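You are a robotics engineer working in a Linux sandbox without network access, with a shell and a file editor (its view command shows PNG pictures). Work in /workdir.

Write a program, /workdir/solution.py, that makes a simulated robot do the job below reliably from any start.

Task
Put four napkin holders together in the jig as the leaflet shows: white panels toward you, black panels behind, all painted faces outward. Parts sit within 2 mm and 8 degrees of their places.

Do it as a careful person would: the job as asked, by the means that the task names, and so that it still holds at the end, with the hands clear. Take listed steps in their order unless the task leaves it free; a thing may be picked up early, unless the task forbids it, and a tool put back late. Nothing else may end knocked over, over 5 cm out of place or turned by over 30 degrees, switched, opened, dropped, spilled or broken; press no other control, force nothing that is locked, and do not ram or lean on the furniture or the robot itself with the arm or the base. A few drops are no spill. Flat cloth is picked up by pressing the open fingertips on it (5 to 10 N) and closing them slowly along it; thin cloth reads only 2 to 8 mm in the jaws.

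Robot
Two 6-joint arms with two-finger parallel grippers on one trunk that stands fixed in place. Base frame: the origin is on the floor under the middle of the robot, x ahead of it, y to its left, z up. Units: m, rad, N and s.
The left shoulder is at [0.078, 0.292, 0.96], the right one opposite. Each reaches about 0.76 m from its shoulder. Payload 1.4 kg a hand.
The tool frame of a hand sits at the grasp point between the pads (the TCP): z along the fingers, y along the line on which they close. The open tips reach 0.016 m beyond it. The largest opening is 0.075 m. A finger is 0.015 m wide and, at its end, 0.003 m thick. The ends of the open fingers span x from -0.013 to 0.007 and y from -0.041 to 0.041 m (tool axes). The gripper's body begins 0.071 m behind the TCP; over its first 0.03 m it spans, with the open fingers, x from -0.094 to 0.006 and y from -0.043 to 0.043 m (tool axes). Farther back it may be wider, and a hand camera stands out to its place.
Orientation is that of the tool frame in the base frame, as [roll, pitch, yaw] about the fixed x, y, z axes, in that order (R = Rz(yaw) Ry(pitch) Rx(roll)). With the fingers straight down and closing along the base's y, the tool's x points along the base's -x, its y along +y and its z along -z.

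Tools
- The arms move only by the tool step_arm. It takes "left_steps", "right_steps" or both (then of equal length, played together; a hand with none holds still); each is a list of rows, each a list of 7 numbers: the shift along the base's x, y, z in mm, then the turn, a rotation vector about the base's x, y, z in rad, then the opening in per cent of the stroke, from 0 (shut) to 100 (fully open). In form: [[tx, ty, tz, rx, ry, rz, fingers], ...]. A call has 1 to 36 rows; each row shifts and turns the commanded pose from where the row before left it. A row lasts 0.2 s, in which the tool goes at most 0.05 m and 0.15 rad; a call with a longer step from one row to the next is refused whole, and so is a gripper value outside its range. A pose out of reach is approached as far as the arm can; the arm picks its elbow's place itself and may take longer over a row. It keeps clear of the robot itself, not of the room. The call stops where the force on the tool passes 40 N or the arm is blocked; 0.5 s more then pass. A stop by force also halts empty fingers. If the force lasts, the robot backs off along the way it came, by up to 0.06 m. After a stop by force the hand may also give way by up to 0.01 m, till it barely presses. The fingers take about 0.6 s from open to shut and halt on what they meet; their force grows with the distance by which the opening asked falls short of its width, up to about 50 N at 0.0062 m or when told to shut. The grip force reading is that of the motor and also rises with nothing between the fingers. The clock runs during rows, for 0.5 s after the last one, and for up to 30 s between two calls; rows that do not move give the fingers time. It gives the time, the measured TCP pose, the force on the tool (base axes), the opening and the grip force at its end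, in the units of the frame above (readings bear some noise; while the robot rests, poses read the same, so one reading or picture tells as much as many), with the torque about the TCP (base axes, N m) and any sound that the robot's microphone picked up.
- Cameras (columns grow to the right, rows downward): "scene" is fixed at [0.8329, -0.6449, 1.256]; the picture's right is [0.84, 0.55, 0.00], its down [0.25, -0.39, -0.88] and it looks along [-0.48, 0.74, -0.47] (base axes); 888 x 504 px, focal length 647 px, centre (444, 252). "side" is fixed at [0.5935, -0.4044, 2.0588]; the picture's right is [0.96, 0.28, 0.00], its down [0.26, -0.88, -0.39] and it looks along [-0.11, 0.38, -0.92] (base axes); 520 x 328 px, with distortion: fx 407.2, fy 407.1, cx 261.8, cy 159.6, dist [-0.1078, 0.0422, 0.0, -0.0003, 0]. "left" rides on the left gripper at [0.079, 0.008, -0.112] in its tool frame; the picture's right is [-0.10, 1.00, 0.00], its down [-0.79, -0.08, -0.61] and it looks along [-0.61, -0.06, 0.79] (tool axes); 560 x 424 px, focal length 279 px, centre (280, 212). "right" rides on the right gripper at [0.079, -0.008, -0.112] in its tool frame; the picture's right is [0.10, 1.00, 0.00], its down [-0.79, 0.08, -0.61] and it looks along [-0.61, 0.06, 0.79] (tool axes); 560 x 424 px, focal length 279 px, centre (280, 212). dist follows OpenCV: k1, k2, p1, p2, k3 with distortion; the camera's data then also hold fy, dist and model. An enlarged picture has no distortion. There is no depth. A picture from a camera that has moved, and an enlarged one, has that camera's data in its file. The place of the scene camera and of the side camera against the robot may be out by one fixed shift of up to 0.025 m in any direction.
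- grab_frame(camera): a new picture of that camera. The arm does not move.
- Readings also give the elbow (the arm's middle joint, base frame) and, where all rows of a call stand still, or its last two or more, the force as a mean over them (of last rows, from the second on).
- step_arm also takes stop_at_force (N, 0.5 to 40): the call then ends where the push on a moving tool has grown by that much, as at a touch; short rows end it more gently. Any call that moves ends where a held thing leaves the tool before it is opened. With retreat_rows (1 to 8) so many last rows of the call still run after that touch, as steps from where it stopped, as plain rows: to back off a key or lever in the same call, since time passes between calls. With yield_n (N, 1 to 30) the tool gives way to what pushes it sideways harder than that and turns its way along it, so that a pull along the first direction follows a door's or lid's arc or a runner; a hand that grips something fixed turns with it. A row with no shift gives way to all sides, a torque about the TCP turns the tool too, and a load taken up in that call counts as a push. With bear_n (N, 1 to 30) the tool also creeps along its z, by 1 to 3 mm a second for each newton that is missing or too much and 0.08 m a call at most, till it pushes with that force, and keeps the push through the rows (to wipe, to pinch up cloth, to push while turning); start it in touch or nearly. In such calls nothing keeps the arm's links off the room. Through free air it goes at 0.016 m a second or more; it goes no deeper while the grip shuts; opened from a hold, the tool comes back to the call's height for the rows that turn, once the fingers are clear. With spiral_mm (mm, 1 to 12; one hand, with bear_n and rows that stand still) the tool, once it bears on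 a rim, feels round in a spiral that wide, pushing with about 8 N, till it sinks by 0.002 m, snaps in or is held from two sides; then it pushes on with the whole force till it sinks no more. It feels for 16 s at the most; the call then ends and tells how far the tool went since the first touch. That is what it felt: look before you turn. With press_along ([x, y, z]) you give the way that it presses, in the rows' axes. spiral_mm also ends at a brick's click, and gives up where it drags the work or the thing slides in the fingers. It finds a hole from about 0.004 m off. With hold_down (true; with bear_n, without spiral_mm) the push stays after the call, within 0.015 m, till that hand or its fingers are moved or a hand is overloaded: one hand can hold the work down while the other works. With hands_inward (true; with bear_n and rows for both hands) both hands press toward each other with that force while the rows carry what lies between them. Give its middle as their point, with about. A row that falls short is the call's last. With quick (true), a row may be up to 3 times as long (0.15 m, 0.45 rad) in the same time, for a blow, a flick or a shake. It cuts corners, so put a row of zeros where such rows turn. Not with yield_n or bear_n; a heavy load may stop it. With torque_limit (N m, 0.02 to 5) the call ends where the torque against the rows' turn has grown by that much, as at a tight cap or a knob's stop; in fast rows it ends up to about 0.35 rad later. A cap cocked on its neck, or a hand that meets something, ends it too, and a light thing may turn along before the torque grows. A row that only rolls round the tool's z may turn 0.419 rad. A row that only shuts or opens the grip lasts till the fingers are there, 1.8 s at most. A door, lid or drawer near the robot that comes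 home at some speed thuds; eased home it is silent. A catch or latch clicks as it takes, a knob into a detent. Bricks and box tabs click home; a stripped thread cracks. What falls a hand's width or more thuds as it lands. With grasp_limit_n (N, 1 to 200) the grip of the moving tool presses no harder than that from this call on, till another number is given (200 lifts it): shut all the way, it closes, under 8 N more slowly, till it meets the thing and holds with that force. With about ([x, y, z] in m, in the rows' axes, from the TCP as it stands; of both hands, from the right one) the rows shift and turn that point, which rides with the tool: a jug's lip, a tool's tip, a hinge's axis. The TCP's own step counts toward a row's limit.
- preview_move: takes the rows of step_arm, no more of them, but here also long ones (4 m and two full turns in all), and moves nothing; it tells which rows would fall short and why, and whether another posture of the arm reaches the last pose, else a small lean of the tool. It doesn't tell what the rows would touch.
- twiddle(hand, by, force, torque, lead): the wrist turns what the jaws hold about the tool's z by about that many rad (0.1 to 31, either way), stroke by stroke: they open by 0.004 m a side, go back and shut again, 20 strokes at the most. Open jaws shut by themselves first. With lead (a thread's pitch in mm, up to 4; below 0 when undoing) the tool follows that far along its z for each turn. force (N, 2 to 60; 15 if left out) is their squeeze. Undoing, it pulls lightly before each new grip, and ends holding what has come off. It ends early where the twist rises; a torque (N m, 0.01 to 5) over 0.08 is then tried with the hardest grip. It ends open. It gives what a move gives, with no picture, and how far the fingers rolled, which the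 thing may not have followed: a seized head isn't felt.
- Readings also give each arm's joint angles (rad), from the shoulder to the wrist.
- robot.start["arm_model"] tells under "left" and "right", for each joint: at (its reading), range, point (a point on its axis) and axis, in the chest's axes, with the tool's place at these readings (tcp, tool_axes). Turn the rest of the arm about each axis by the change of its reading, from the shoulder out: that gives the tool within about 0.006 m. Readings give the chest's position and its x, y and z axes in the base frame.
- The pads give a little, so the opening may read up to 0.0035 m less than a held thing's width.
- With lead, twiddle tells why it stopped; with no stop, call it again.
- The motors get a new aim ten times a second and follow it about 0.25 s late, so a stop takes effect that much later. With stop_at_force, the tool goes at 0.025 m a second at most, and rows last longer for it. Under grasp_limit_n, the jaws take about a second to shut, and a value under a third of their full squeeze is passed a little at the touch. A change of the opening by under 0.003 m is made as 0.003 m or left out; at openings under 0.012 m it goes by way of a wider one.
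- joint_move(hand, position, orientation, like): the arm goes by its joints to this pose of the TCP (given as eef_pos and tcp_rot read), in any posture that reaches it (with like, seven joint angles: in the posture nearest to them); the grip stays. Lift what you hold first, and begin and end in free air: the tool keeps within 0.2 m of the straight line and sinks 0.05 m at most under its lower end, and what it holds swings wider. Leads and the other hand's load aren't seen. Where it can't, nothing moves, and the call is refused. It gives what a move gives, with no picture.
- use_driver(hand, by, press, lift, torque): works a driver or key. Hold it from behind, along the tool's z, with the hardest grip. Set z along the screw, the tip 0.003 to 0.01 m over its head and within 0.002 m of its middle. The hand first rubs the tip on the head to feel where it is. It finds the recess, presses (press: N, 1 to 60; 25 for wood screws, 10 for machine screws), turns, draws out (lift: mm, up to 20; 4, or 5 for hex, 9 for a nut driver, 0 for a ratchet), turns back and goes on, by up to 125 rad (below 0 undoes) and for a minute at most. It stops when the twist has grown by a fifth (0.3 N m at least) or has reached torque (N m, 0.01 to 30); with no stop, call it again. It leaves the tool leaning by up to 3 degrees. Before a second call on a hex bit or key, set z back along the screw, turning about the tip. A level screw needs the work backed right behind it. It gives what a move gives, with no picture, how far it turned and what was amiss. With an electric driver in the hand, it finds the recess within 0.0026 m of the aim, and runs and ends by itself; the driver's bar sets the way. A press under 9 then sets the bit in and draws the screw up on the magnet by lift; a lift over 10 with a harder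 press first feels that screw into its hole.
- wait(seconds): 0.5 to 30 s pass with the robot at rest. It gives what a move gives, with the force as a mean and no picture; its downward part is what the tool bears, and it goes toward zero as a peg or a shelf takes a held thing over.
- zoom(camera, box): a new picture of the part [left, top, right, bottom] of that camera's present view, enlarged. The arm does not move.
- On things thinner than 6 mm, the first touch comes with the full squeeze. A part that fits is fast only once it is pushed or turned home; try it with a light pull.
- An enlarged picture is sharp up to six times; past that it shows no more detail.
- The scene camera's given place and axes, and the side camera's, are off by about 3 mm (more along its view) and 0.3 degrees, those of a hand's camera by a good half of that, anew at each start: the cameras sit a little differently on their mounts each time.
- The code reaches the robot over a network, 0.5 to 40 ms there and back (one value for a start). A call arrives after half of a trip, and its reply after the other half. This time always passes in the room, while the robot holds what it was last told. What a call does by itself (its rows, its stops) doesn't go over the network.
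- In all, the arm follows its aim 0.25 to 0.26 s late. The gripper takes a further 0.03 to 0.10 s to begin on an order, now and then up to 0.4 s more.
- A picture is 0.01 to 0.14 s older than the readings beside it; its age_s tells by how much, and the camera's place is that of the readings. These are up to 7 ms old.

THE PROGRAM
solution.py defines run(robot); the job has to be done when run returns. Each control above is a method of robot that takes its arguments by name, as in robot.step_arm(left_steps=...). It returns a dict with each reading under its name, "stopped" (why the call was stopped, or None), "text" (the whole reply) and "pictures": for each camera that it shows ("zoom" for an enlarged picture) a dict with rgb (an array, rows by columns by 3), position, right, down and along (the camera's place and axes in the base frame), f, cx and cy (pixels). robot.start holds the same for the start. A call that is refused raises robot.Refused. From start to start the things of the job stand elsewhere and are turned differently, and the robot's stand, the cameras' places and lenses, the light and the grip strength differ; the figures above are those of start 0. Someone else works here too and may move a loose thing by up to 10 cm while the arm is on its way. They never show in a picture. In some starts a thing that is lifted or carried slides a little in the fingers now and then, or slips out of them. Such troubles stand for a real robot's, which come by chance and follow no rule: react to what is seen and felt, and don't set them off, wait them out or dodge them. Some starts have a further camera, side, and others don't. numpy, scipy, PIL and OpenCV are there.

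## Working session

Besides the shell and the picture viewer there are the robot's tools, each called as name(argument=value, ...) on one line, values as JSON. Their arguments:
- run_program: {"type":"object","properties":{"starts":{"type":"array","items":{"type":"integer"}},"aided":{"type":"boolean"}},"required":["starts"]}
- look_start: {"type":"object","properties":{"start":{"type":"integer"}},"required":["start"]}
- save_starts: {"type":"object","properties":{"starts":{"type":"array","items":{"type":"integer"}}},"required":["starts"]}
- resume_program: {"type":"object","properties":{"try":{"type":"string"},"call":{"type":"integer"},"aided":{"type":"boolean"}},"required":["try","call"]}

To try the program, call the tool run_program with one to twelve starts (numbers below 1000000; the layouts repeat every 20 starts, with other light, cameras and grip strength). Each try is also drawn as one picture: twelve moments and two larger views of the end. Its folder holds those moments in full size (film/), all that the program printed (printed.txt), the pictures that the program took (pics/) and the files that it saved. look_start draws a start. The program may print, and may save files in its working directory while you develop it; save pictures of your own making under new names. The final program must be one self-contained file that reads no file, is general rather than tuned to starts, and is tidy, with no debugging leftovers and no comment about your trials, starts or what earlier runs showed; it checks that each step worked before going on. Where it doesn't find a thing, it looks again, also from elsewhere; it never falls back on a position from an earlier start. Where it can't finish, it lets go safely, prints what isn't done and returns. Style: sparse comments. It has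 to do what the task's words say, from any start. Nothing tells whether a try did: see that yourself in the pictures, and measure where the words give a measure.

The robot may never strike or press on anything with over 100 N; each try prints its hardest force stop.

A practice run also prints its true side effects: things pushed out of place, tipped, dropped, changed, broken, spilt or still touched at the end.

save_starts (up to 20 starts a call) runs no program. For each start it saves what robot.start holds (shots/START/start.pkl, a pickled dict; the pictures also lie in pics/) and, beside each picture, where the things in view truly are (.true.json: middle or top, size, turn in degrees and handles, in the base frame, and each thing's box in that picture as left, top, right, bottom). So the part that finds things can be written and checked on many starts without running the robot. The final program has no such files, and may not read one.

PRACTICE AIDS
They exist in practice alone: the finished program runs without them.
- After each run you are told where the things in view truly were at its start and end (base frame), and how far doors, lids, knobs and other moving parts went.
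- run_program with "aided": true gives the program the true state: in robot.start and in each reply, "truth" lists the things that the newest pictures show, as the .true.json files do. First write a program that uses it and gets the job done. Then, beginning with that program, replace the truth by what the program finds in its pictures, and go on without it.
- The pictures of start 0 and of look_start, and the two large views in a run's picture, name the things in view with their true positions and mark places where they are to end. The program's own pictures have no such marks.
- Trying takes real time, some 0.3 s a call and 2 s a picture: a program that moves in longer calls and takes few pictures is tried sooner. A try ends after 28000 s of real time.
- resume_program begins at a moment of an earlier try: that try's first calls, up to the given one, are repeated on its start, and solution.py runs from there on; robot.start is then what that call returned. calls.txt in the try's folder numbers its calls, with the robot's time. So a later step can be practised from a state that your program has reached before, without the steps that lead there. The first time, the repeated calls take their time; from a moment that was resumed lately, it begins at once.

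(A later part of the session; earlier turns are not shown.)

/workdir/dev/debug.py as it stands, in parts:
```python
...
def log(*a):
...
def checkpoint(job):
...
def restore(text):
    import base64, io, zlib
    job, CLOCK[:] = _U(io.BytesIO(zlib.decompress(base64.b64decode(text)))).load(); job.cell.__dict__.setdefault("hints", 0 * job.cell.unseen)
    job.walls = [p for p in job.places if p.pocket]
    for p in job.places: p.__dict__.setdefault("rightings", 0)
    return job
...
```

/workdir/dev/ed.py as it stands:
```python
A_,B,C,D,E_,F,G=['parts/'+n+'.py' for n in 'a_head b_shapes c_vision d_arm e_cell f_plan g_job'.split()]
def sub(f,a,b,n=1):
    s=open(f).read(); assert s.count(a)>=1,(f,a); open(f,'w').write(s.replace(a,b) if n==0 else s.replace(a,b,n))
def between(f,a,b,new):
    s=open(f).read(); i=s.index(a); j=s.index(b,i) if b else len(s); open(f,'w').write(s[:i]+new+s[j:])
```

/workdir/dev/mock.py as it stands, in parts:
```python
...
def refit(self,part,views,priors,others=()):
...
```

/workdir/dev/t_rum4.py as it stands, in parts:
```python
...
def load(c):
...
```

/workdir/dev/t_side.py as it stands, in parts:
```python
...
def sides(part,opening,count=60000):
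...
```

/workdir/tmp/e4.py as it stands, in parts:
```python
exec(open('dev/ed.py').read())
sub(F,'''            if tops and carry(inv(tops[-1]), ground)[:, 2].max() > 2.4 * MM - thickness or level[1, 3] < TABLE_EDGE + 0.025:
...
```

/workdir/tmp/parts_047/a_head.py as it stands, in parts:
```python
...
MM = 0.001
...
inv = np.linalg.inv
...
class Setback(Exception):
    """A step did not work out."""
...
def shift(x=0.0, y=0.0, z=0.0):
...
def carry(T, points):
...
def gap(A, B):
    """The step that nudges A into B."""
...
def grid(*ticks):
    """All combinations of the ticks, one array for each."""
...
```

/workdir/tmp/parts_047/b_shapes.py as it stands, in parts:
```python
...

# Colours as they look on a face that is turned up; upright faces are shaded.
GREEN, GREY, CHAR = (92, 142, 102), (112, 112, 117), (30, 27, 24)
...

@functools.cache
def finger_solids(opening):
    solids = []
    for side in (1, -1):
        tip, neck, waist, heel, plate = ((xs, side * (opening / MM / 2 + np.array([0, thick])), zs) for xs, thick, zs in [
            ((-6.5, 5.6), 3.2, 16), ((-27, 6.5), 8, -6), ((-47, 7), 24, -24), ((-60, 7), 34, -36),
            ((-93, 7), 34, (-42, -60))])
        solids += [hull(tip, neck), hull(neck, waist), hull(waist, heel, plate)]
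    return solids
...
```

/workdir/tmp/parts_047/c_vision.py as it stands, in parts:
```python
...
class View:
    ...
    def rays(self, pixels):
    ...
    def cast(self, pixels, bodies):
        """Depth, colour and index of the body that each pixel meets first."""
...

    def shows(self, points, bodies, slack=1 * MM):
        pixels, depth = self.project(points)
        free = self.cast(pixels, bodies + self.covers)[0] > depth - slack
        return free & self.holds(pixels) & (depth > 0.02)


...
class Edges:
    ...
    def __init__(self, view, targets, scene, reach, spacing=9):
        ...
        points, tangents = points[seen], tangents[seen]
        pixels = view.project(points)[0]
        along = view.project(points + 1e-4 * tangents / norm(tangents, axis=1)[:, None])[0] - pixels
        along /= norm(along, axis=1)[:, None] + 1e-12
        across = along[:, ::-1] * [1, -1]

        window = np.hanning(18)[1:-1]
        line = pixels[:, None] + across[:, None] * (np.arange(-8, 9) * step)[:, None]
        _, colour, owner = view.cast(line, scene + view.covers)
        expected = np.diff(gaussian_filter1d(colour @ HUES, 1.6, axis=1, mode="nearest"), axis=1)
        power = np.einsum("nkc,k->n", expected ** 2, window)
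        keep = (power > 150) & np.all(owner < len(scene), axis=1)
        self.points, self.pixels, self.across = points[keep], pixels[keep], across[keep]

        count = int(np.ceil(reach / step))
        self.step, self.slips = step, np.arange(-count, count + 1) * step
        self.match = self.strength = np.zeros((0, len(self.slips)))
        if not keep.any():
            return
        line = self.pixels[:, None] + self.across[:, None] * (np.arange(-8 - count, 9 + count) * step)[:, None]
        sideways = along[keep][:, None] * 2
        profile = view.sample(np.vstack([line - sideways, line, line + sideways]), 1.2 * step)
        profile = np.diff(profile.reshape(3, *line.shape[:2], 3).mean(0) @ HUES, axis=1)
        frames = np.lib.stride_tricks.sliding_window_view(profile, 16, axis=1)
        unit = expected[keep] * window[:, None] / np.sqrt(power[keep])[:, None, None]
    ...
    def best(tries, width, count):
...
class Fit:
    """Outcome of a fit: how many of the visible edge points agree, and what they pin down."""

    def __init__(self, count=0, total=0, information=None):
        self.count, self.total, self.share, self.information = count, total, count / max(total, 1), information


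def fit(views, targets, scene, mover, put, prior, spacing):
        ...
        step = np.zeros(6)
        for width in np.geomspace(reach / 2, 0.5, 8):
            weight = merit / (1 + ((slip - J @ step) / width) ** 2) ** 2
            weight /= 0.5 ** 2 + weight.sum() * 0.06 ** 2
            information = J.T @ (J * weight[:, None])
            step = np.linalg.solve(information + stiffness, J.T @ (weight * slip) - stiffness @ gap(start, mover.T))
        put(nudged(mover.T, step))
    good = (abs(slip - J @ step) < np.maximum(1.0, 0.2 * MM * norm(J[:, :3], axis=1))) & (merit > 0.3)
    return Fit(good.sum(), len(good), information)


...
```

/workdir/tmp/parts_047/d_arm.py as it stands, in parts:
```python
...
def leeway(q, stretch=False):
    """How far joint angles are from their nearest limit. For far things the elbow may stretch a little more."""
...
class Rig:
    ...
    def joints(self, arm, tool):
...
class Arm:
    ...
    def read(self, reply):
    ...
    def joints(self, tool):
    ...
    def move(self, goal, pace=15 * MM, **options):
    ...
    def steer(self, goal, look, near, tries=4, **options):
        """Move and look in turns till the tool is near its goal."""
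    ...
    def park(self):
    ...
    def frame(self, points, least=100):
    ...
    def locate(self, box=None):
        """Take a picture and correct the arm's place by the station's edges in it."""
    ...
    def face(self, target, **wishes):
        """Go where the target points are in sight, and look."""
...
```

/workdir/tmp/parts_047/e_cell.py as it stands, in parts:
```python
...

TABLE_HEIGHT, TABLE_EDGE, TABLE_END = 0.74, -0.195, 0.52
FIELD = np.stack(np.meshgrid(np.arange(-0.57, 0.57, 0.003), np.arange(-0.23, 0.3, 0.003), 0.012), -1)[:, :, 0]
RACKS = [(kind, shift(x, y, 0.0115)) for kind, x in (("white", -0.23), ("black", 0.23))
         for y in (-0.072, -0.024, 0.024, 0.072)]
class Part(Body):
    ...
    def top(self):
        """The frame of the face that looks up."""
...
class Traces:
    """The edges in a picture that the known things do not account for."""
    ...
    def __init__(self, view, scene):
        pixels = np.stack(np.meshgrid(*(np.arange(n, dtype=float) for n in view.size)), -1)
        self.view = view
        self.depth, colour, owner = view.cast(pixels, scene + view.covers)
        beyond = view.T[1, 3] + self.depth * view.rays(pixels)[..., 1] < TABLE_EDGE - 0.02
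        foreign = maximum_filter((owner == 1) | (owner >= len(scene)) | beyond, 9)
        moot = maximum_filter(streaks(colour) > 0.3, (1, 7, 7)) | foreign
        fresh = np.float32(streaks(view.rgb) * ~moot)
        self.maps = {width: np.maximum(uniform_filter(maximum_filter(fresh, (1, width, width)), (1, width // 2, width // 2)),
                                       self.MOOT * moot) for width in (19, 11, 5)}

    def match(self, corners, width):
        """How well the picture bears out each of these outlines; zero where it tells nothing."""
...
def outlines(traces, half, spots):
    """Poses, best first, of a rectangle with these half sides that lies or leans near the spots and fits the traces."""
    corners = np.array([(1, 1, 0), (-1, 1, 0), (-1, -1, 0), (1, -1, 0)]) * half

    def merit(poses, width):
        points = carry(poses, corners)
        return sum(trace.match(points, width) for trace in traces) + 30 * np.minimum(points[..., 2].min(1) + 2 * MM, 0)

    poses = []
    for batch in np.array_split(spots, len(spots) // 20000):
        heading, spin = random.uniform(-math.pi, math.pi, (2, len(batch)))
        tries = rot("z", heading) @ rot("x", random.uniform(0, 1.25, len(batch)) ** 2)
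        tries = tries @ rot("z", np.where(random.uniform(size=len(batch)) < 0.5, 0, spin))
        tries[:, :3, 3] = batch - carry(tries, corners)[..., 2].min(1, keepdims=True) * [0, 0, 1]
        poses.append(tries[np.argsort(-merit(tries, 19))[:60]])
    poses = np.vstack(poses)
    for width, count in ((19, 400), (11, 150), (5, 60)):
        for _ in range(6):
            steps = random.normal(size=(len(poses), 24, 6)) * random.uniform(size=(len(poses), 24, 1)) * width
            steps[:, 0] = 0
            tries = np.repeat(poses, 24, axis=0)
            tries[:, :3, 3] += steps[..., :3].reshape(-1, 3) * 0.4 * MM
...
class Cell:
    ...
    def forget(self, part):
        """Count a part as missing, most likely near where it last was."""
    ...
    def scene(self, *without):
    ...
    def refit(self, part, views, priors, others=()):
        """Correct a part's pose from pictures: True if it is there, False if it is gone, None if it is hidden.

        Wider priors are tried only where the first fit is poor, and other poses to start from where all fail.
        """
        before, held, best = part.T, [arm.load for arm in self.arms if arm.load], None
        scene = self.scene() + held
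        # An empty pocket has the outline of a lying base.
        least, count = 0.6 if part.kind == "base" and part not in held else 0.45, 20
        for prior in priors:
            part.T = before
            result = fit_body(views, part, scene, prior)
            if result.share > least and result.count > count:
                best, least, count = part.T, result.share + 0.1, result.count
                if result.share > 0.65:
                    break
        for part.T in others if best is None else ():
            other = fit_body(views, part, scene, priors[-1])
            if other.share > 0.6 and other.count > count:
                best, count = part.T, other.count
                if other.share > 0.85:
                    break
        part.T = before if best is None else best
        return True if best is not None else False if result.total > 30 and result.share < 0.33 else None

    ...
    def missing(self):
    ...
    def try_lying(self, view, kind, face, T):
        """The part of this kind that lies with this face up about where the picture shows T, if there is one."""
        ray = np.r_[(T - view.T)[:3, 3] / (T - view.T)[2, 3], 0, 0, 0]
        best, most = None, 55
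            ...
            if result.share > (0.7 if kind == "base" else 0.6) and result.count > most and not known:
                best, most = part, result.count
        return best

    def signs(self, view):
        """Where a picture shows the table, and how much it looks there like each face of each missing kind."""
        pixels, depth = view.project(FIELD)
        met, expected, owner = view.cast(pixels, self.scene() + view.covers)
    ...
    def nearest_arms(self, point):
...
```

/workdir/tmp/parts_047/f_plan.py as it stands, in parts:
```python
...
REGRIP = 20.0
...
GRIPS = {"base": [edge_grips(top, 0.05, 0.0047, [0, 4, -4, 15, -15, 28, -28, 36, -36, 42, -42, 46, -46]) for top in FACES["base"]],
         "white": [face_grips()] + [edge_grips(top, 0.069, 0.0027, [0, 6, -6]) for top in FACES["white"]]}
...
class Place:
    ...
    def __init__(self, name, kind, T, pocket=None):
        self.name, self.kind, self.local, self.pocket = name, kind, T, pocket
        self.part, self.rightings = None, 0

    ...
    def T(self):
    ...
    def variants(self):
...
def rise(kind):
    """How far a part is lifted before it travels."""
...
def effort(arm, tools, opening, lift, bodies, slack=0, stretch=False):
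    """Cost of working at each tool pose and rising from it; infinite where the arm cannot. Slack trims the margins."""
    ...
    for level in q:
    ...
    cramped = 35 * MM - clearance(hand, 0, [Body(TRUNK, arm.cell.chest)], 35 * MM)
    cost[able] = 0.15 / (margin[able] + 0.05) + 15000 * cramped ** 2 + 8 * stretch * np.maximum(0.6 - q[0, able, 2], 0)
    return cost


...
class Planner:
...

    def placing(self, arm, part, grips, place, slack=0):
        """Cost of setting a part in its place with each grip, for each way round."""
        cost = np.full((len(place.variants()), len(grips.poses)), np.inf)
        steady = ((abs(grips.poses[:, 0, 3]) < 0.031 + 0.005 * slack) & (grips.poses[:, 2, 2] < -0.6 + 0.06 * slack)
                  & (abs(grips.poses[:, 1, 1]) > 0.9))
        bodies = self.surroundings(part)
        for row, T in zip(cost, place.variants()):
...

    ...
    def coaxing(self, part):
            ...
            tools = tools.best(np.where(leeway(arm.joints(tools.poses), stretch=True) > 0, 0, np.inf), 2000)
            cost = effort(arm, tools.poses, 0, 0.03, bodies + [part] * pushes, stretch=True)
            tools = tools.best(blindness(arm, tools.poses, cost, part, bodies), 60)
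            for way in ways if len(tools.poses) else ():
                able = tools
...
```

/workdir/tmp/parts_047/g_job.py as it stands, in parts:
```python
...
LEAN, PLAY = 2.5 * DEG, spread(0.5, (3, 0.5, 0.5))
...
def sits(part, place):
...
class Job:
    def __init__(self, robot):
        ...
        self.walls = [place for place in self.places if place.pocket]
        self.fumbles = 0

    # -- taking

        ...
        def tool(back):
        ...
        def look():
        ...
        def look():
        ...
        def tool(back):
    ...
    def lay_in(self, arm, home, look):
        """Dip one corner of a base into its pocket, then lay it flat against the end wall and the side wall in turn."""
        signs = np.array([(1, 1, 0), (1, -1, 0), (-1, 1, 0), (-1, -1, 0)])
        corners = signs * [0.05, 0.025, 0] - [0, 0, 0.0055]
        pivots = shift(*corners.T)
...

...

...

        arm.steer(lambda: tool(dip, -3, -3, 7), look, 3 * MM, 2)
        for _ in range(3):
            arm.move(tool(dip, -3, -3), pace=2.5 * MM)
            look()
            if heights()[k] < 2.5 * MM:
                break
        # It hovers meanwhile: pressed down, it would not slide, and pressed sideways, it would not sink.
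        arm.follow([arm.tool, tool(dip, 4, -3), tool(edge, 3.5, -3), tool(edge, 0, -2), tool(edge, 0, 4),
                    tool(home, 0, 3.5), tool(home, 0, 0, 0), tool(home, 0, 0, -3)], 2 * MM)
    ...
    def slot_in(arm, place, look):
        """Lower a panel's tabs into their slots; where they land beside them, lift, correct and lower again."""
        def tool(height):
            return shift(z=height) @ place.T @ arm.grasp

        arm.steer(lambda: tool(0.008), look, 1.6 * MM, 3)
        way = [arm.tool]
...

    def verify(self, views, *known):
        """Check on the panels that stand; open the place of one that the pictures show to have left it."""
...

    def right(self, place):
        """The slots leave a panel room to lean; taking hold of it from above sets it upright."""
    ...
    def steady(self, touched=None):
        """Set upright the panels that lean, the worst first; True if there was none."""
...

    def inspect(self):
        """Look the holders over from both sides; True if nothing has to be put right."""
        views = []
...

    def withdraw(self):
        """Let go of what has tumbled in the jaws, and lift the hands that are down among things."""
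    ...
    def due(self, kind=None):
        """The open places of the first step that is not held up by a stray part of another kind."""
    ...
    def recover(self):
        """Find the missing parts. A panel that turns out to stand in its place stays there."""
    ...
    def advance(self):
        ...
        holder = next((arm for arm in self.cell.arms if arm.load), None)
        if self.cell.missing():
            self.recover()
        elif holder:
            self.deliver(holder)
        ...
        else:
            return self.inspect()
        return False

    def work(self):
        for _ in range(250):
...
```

```bash
cd /workdir && cat > tmp/e1.py <<'E'
exec(open('dev/ed.py').read())
# -- edges that tell little
sub(C,'''        _, colour, owner = view.cast(line, scene + view.covers)
''','''        depth, colour, owner = view.cast(line, scene + view.covers)
''')
sub(C,'''        self.points, self.pixels, self.across = points[keep], pixels[keep], across[keep]
''','''        self.points, self.pixels, self.across = points[keep], pixels[keep], across[keep]
        # White on white may show no edge at all, and what lies beyond the table may have any colour.
        self.pale = colour.min((1, 2))[keep] > 120
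        self.remote = view.overshoots(line, depth).any(1)[keep]
''')
sub(C,'''    def shows(self, points, bodies, slack=1 * MM):''','''    def overshoots(self, pixels, depth):
        """Whether pixels that see this deep look past the table."""
        x, y, _ = np.moveaxis(self.T[:3, 3] + depth[..., None] * self.rays(pixels), -1, 0)
        return (y < TABLE_EDGE - 0.02) | (y > 0.35) | (abs(x) > TABLE_END + 0.1)

    def shows(self, points, bodies, slack=1 * MM):''')
sub(C,'''    """Outcome of a fit: how many of the visible edge points agree, and what they pin down."""

    def __init__(self, count=0, total=0, information=None):
        self.count, self.total, self.share, self.information = count, total, count / max(total, 1), information
''','''    """Outcome of a fit: how many of the visible edge points agree, how many plainly do not, and what they pin down."""

    def __init__(self, count=0, total=0, against=0, information=None):
        self.count, self.total, self.against, self.information = count, total, against, information
        self.share = count / max(total, 1)
''')
sub(C,'''    return Fit(good.sum(), len(good), information)''','''    pale, remote = np.concatenate([e.pale for e in sets]), np.concatenate([e.remote for e in sets])
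    return Fit(good.sum(), np.sum(good | ~pale), np.sum(~(good | pale | remote)), information)''')
sub(E_,'''TABLE_HEIGHT, TABLE_EDGE, TABLE_END = 0.74, -0.195, 0.52
''','')
sub(B,'''# Colours as they look''','''TABLE_HEIGHT, TABLE_EDGE, TABLE_END = 0.74, -0.195, 0.52
# Colours as they look''')
sub(E_,'''        beyond = view.T[1, 3] + self.depth * view.rays(pixels)[..., 1] < TABLE_EDGE - 0.02
        foreign = maximum_filter((owner == 1) | (owner >= len(scene)) | beyond, 9)''','''        foreign = maximum_filter((owner == 1) | (owner >= len(scene)) | view.overshoots(pixels, self.depth), 9)''')
sub(E_,'''False if result.total > 30 and result.share < 0.33 else None''','''False if result.against > 35 and result.share < 0.33 else None''')
# -- lying panels must show edges of their own
sub(E_,'''                best, most = part, result.count
        return best
''','''                best, most = part, result.count
        # A shaded tray or rack can pass for a panel, but it has no edges beyond the known ones.
        if best and kind != "base" and Traces(view, self.scene()).match(carry(best.top[None], CORNERS * best.half), 5)[0] < 0.2:
            return None
        return best
''')
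sub(E_,'''    corners = np.array([(1, 1, 0), (-1, 1, 0), (-1, -1, 0), (1, -1, 0)]) * half

    def merit(poses, width):
        points = carry(poses, corners)''','''    def merit(poses, width):
        points = carry(poses, CORNERS * half)''')
sub(E_,'''carry(tries, corners)[..., 2].min(1, keepdims=True)''','''carry(tries, CORNERS * half)[..., 2].min(1, keepdims=True)''')
sub(E_,'''RACKS = [(kind''','''CORNERS = np.array([(1, 1, 0), (-1, 1, 0), (-1, -1, 0), (1, -1, 0)])
RACKS = [(kind''')
sub(G,'''        signs = np.array([(1, 1, 0), (1, -1, 0), (-1, 1, 0), (-1, -1, 0)])
        corners = signs * [0.05, 0.025, 0] - [0, 0, 0.0055]''','''        corners = CORNERS * [0.05, 0.025, 0] - [0, 0, 0.0055]''')
sub(G,'signs[','CORNERS[',0)
# -- who sets panels
sub(F,'''    def placing(self, arm, part, grips, place, slack=0):''','''    @functools.cache
    def setter(self, place):
        """The arm that is most at ease over a panel's place. Only this one leaves the other room to watch."""
        poses = GRIPS[place.kind][0].poses
        tools = place.T @ poses[poses[:, 2, 2] < -0.85]
        return max(self.cell.arms, key=lambda arm: leeway(arm.joints(shift(z=rise(place.kind)) @ tools)).max())

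    def placing(self, arm, part, grips, place, slack=0):''')
sub(F,'''        cost = np.full((len(place.variants()), len(grips.poses)), np.inf)
''','''        cost = np.full((len(place.variants()), len(grips.poses)), np.inf)
        if place.pocket and not part.seat and arm is not self.setter(place):
            return cost
''')
# -- guard and stretch
sub(F,'''    cost[able] = 0.15 / (margin[able] + 0.05) + 15000 * cramped ** 2 + 8 * stretch * np.maximum(0.6 - q[0, able, 2], 0)
''','''    cost[able] = 15000 * cramped ** 2 + 2 * REGRIP * (cramped > 14 * MM)
    cost[able] += 0.15 / (margin[able] + 0.05) + 8 * stretch * np.maximum(0.6 - q[0, able, 2], 0)
''')
sub(F,'''            cost = effort(arm, tools.poses, 0, 0.03, bodies + [part] * pushes, stretch=True)
''','''            cost = effort(arm, tools.poses, 0, 0.03, bodies + [part] * pushes, stretch=True)
            cost += 400 * np.maximum(0.55 - arm.joints(tools.poses)[:, 2], 0)
''')
# -- seating
sub(G,'''                for _ in range(3):
                    if carry(inv(place.T) @ arm.load.T, [[-0.04, 0, 0], [0.04, 0, 0]])[:, 2].max() < 1 * MM:
                        return True
                    arm.move(shift(z=-0.002) @ tool(0), pace=1 * MM)
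                    look()
                return False
''','''                for _ in range(2):
                    if height() > 1 * MM:
                        arm.move(shift(z=-0.002) @ tool(0), pace=1 * MM)
                        look()
                return height() < 3.5 * MM
''')
sub(G,'''        def tool(height):
            return shift(z=height) @ place.T @ arm.grasp

        arm.steer(lambda: tool(0.008)''','''        def tool(up):
            return shift(z=up) @ place.T @ arm.grasp

        def height():
            return carry(inv(place.T) @ arm.load.T, [[-0.03, 0, 0], [0.03, 0, 0]])[:, 2].max()

        arm.steer(lambda: tool(0.008)''')
# -- doubts
between(G,'''    def verify(self, views, *known):''','''    def right(self, place):''','''    def overlook(self):
        """Pictures of the holders from both sides."""
        views = []
        for arm in self.cell.nearest_arms(np.zeros(3))[::-1]:
            arm.other.park()
            with contextlib.suppress(Setback):
                arm.face([[0, 0, 0.1]], span=(0.2, 0.28), facing=(-0.45 if arm.side == "left" else 0.45, -0.45, 0.77))
                views.append(arm.locate(arm.frame(grid((-0.13, 0.13), (-0.09, 0.09), (0, 0.09)).T)))
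        if not any(view.placed for view in views):
            raise Setback("the holders are not to be made out")
        return views

    def amiss(self, views, *known):
        """The places whose panels, by these pictures, do not stand as they should."""
        views = [view for view in views if view.placed]
        for place in self.walls[::-1]:
            if place.part and views and place not in known:
                before = place.part.T
                seen = self.cell.refit(place.part, views, [PLAY])
                log("   VERIFY", place.kind, place.name, seen, gap(place.T, place.part.T) * U)
                if seen is False or not sits(place.part, place):
                    place.part.T = before
                    yield place

    def verify(self, views, *known):
        """Check on the standing panels in passing. A glimpse can only raise a doubt."""
        if any(self.amiss(views, *known)):
            self.doubt = True
            raise Setback("a panel seems to have left its place")

    def inspect(self):
        """Look the holders over, and open the places whose panels have left them."""
        for place in self.amiss(self.overlook()):
            self.cell.forget(place.part)
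            place.part = None
        self.doubt = False

''')
between(G,'''    def inspect(self):
        """Look the holders over from both sides''','''    def withdraw(self):''','')
sub(G,'self.amiss(','self.upset(',0); sub(G,'def amiss(self, views','def upset(self, views')
sub(G,'''        self.fumbles = 0

    # -- taking''','''        self.fumbles, self.doubt = 0, False

    # -- taking''')
sub(G,'''        if self.cell.missing():
            self.recover()
''','''        if self.doubt:
            self.inspect()
        elif self.cell.missing():
            self.recover()
''')
sub(G,'''        else:
            return self.inspect()
        return False''','''        else:
            self.inspect()
            return not self.due() and self.steady()
        return False''')
E
python3 tmp/e1.py && sed -i 's/^    job.walls = .*/&; job.__dict__.setdefault("doubt", False)/' dev/debug.py && grep -n "refit\|inspect\|verify" dev/mock.py | head; sed -n '/def advance/,/def leave/p' parts/g_job.py; cat dev/mockall.sh
```

```text
24:def refit(self,part,views,priors,others=()):
32:Cell.refit=refit; Cell.ground=lambda *a:None; Cell.forget=lambda *a:None
    def advance(self):
        """Do what comes next; True once all is done and checked."""
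        holder = next((arm for arm in self.cell.arms if arm.load), None)
        if self.doubt:
            self.inspect()
        elif self.cell.missing():
            self.recover()
        elif holder:
            self.deliver(holder)
        elif self.due():
            self.choose(self.due())
        else:
            self.inspect()
            return not self.due() and self.steady()
        return False

    def work(self):
        for _ in range(250):
            try:
                if self.plan.failures:
                    self.withdraw()
                if self.advance():
                    return
                self.fumbles = 0
            except (Setback, self.cell.robot.Refused) as reason:
                log("SETBACK", reason)
                self.plan.failures += 1
                self.fumbles += 1
                if self.plan.failures > 16:
                    raise
        raise Setback("the work makes no headway")

    def leave(self):
#!/bin/bash
# dev/mockall.sh first last
cd /workdir; m=$(( ($1+$2)/2 ))
(OMP_NUM_THREADS=1 python3 dev/mock.py $(seq $1 $m) > tmp/m1.txt 2>&1 & OMP_NUM_THREADS=1 python3 dev/mock.py $(seq $((m+1)) $2) > tmp/m2.txt 2>&1; wait)
cat tmp/m1.txt tmp/m2.txt | grep -E "^[0-9]+ |Error" | cut -c1-${3:-220}
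```

```bash
cd /workdir && cat > tmp/e2.py <<'E'
exec(open('dev/ed.py').read())
sub(G,'''        if any(self.upset(views, *known)):
            self.doubt = True
            raise Setback("a panel seems to have left its place")
''','''        for place in self.upset(views, *known):
            place.alarms += 1
            if place.alarms <= 2:
                self.doubt = True
                raise Setback(f"the {place.name} {place.kind} panel seems to have left its place")
''')
sub(F,"self.part, self.rightings = None, 0","self.part, self.rightings, self.alarms = None, 0, 0")
E
python3 tmp/e2.py && sed -i 's/p.__dict__.setdefault("rightings", 0)/p.__dict__.setdefault("alarms", 0)/' dev/debug.py && cat > dev/t_setter.py <<'E'
exec(open('dev/lib.py').read())
for run in sorted(glob.glob('runs/047*')):
    job=checkpoint(sorted(glob.glob(run+'/k*.pkl'))[0])
    print(run,''.join(job.plan.setter(p).side[0] for p in job.walls),[tuple(round(float(leeway(a.joints(shift(z=.095)@p.T@GRIPS[p.kind][0].poses[GRIPS[p.kind][0].poses[:,2,2]<-.85])).max()),2) for a in job.cell.arms) for p in job.walls[::2]+job.walls[-1:]])
E
python3 dev/t_setter.py && timeout 560 dev/mockall.sh 0 19
```

```text
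runs/047_start180 llllllll [(0.88, -1.51), (0.93, -1.15), (0.96, -0.72), (0.97, -0.23), (0.93, -0.33)]
runs/047_start181 rrrrrrrr [(-0.75, 0.29), (-0.5, 0.41), (-0.41, 0.51), (-0.47, 0.54), (-0.73, 0.54)]
runs/047_start182 llllllll [(0.98, -1.09), (0.99, -0.76), (1.01, -0.06), (1.02, 0.29), (0.82, 0.4)]
runs/047_start183 llllllll [(0.88, -1.14), (0.92, -0.8), (0.96, -0.4), (0.95, 0.21), (0.74, 0.34)]
runs/047_start184 llllllll [(0.82, -1.27), (0.87, -0.93), (0.91, -0.52), (0.93, 0.05), (0.7, 0.24)]
runs/047_start185 llllllll [(0.93, -1.18), (0.95, -0.84), (0.97, -0.43), (0.98, 0.18), (0.94, 0.19)]
runs/047_start186 llllllll [(0.84, -1.12), (0.88, -0.79), (0.92, -0.19), (0.94, 0.23), (0.7, 0.37)]
runs/047_start187 rrrrrrrr [(-0.88, 0.19), (-0.62, 0.32), (-0.37, 0.44), (-0.41, 0.49), (-0.82, 0.5)]
runs/047_start188 llllllll [(0.91, -1.22), (0.92, -0.88), (0.95, -0.47), (0.96, 0.12), (0.91, 0.15)]
runs/047_start189 llllllll [(0.91, -1.18), (0.95, -0.84), (0.96, -0.44), (0.97, 0.16), (0.76, 0.3)]
0 ok 16s sim 923 pL iL|pL iL|pL iL|pR lR pL iL|pL hL hR iL|pL hL hR iL|pL iL|pL iL|pL hL hR iL|pR hR iL|pL iL|pL iL|
1 ok 36s sim 819 pR iR|pR iR|pR iR|d pL lL pR iR|pR iR|pR hR hL iR|pR iR|pR iR|pR iR|pR iR|pR iR|pR iR|
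2 ok 34s sim 1100 pL iL|pR iR|pL iL|d d pR lR pL iL|pL hL hR iL|pL hL hR iL|pL iL|pL iL|pL hL hR iL|pR hR iL|pL iL|pL hL hR iL|
3 ok 23s sim 943 pR iR|pL iL|pR iR|pL iL|pL hL hR iL|pL hL hR iL|pL iL|pL iL|pL hL hR iL|pR hR iL|pL iL|pL iL|
4 ok 23s sim 1002 pL iL|pL iL|pR iR|pL iL|pL hL hR iL|pL hL hR hL hR iL|pL iL|pL iL|pL hL hR iL|pR hR iL|pL iL|pL iL|
5 ok 27s sim 1025 pL iL|pL iL|pR iR|pL lL pL iL|pL hL hR iL|pL hL hR iL|pL iL|pL iL|pL hL hR iL|pR hR iL|pL iL|pL hL hR iL|
6 ok 24s sim 977 pL iL|pR iR|pR lR pL iL|pL lL pL iL|pL hL hR iL|pL hL hR iL|pL iL|pL iL|pL hL hR iL|pR hR iL|pL iL|pL iL|
7 ok 38s sim 794 pR iR|pL lL pR iR|pR lR pR iR|d pL lL pR iR|pR iR|pR iR|pR iR|pR iR|pR iR|pR iR|pR iR|pR iR|
8 ok 23s sim 1092 pL iL|pR iR|pL iL|pR lR pR iR|pL hL hR iL|pL hL hR iL|pL iL|pL iL|pL hL hR iL|pR hR iL|pL iL|pL hL hR iL|
9 ok 48s sim 1000 pL iL|d pR iR|pL iL|pR lR pL iL|pL hL hR iL|pL hL hR iL|pL iL|pL iL|pL hL hR iL|pR hR iL|pL iL|pL iL|
10 ok 17s sim 943 pL iL|pL iL|pR iR|pR lR pL iL|pL hL hR iL|pL hL hR iL|pL iL|pL iL|pL hL hR iL|pR hR iL|pL iL|pL iL|
11 ok 31s sim 997 pR iR|pL iL|d pR iR|d pL iL|pL hL hR iL|pL hL hR iL|pL iL|pL iL|pL hL hR iL|pR hR iL|pL iL|pL iL|
12 ok 26s sim 984 pL iL|pR iR|pL iL|d pR lR pL iL|pL hL hR iL|pL hL hR iL|pL iL|pL iL|pL hL hR iL|pR hR iL|pL iL|pL iL|
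13 ok 19s sim 1041 pL iL|pL iL|pL iL|pR lR pL iL|pL hL hR iL|pL hL hR iL|pL iL|pL iL|pL hL hR iL|pL hL hR iL|pL iL|pL hL hR iL|
14 ok 20s sim 1037 pL iL|pL iL|pL iL|d pR lR pL iL|pL hL hR iL|pL hL hR iL|pL iL|pL iL|pL hL hR iL|pR hR iL|pL iL|pL hL hR iL|
15 ok 33s sim 956 pL iL|pL iL|pR iR|d pR lR pL iL|pL hL hR iL|pL hL hR iL|pL iL|pL iL|pL hL hR iL|pR hR iL|pL iL|pL iL|
16 ok 17s sim 923 pL iL|pL iL|pL iL|pL iL|pL hL hR iL|pL hL hR iL|pL iL|pL iL|pL hL hR iL|pR hR iL|pL iL|pL iL|
17 ok 20s sim 1037 pL iL|pR lR pL iL|pR lR pL iL|pL iL|pL hL hR iL|pL hL hR iL|pL iL|pL iL|pL hL hR iL|pL hL hR iL|pL iL|pL iL|
18 ok 14s sim 693 pR iR|pR iR|pR iR|pL lL pR iR|pR iR|pR iR|pR iR|pR iR|pR iR|pR iR|pR iR|pR iR|
19 ok 30s sim 1060 pL iL|pR iR|pL lL pL iL|d d d pR lR pL iL|pL hL hR iL|pL hL hR iL|pL iL|pL iL|pL hL hR iL|pR hR iL|pL iL|pL iL|
```

```bash
cd /workdir && cat dev/build.sh && wc -l parts/* && ls -d runs/04* | tail -15
```

```text
#!/bin/bash
# dev/build.sh [main [checkpoint.pkl]] -> dev build with logging; no argument: final build
cd /workdir
if [ -z "$1" ]; then cat parts/*.py | grep -v '^ *log(' > solution.py; else
cat parts/*.py dev/debug.py dev/$1.py > solution.py
python3 -c "
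import sys,zlib,base64
print('STATE=%r'%(base64.b64encode(zlib.compress(open(sys.argv[1],'rb').read())).decode() if len(sys.argv)>1 else ''))" $2 >> solution.py; fi
python3 -c "import ast;ast.parse(open('solution.py').read())"
    85 parts/a_head.py
   171 parts/b_shapes.py
   249 parts/c_vision.py
   361 parts/d_arm.py
   469 parts/e_cell.py
   406 parts/f_plan.py
   488 parts/g_job.py
  2229 total
runs/043_start174
runs/043_start179
runs/044_start162
runs/045_start162
runs/046_start179
runs/047_start180
runs/047_start181
runs/047_start182
runs/047_start183
runs/047_start184
runs/047_start185
runs/047_start186
runs/047_start187
runs/047_start188
runs/047_start189
```

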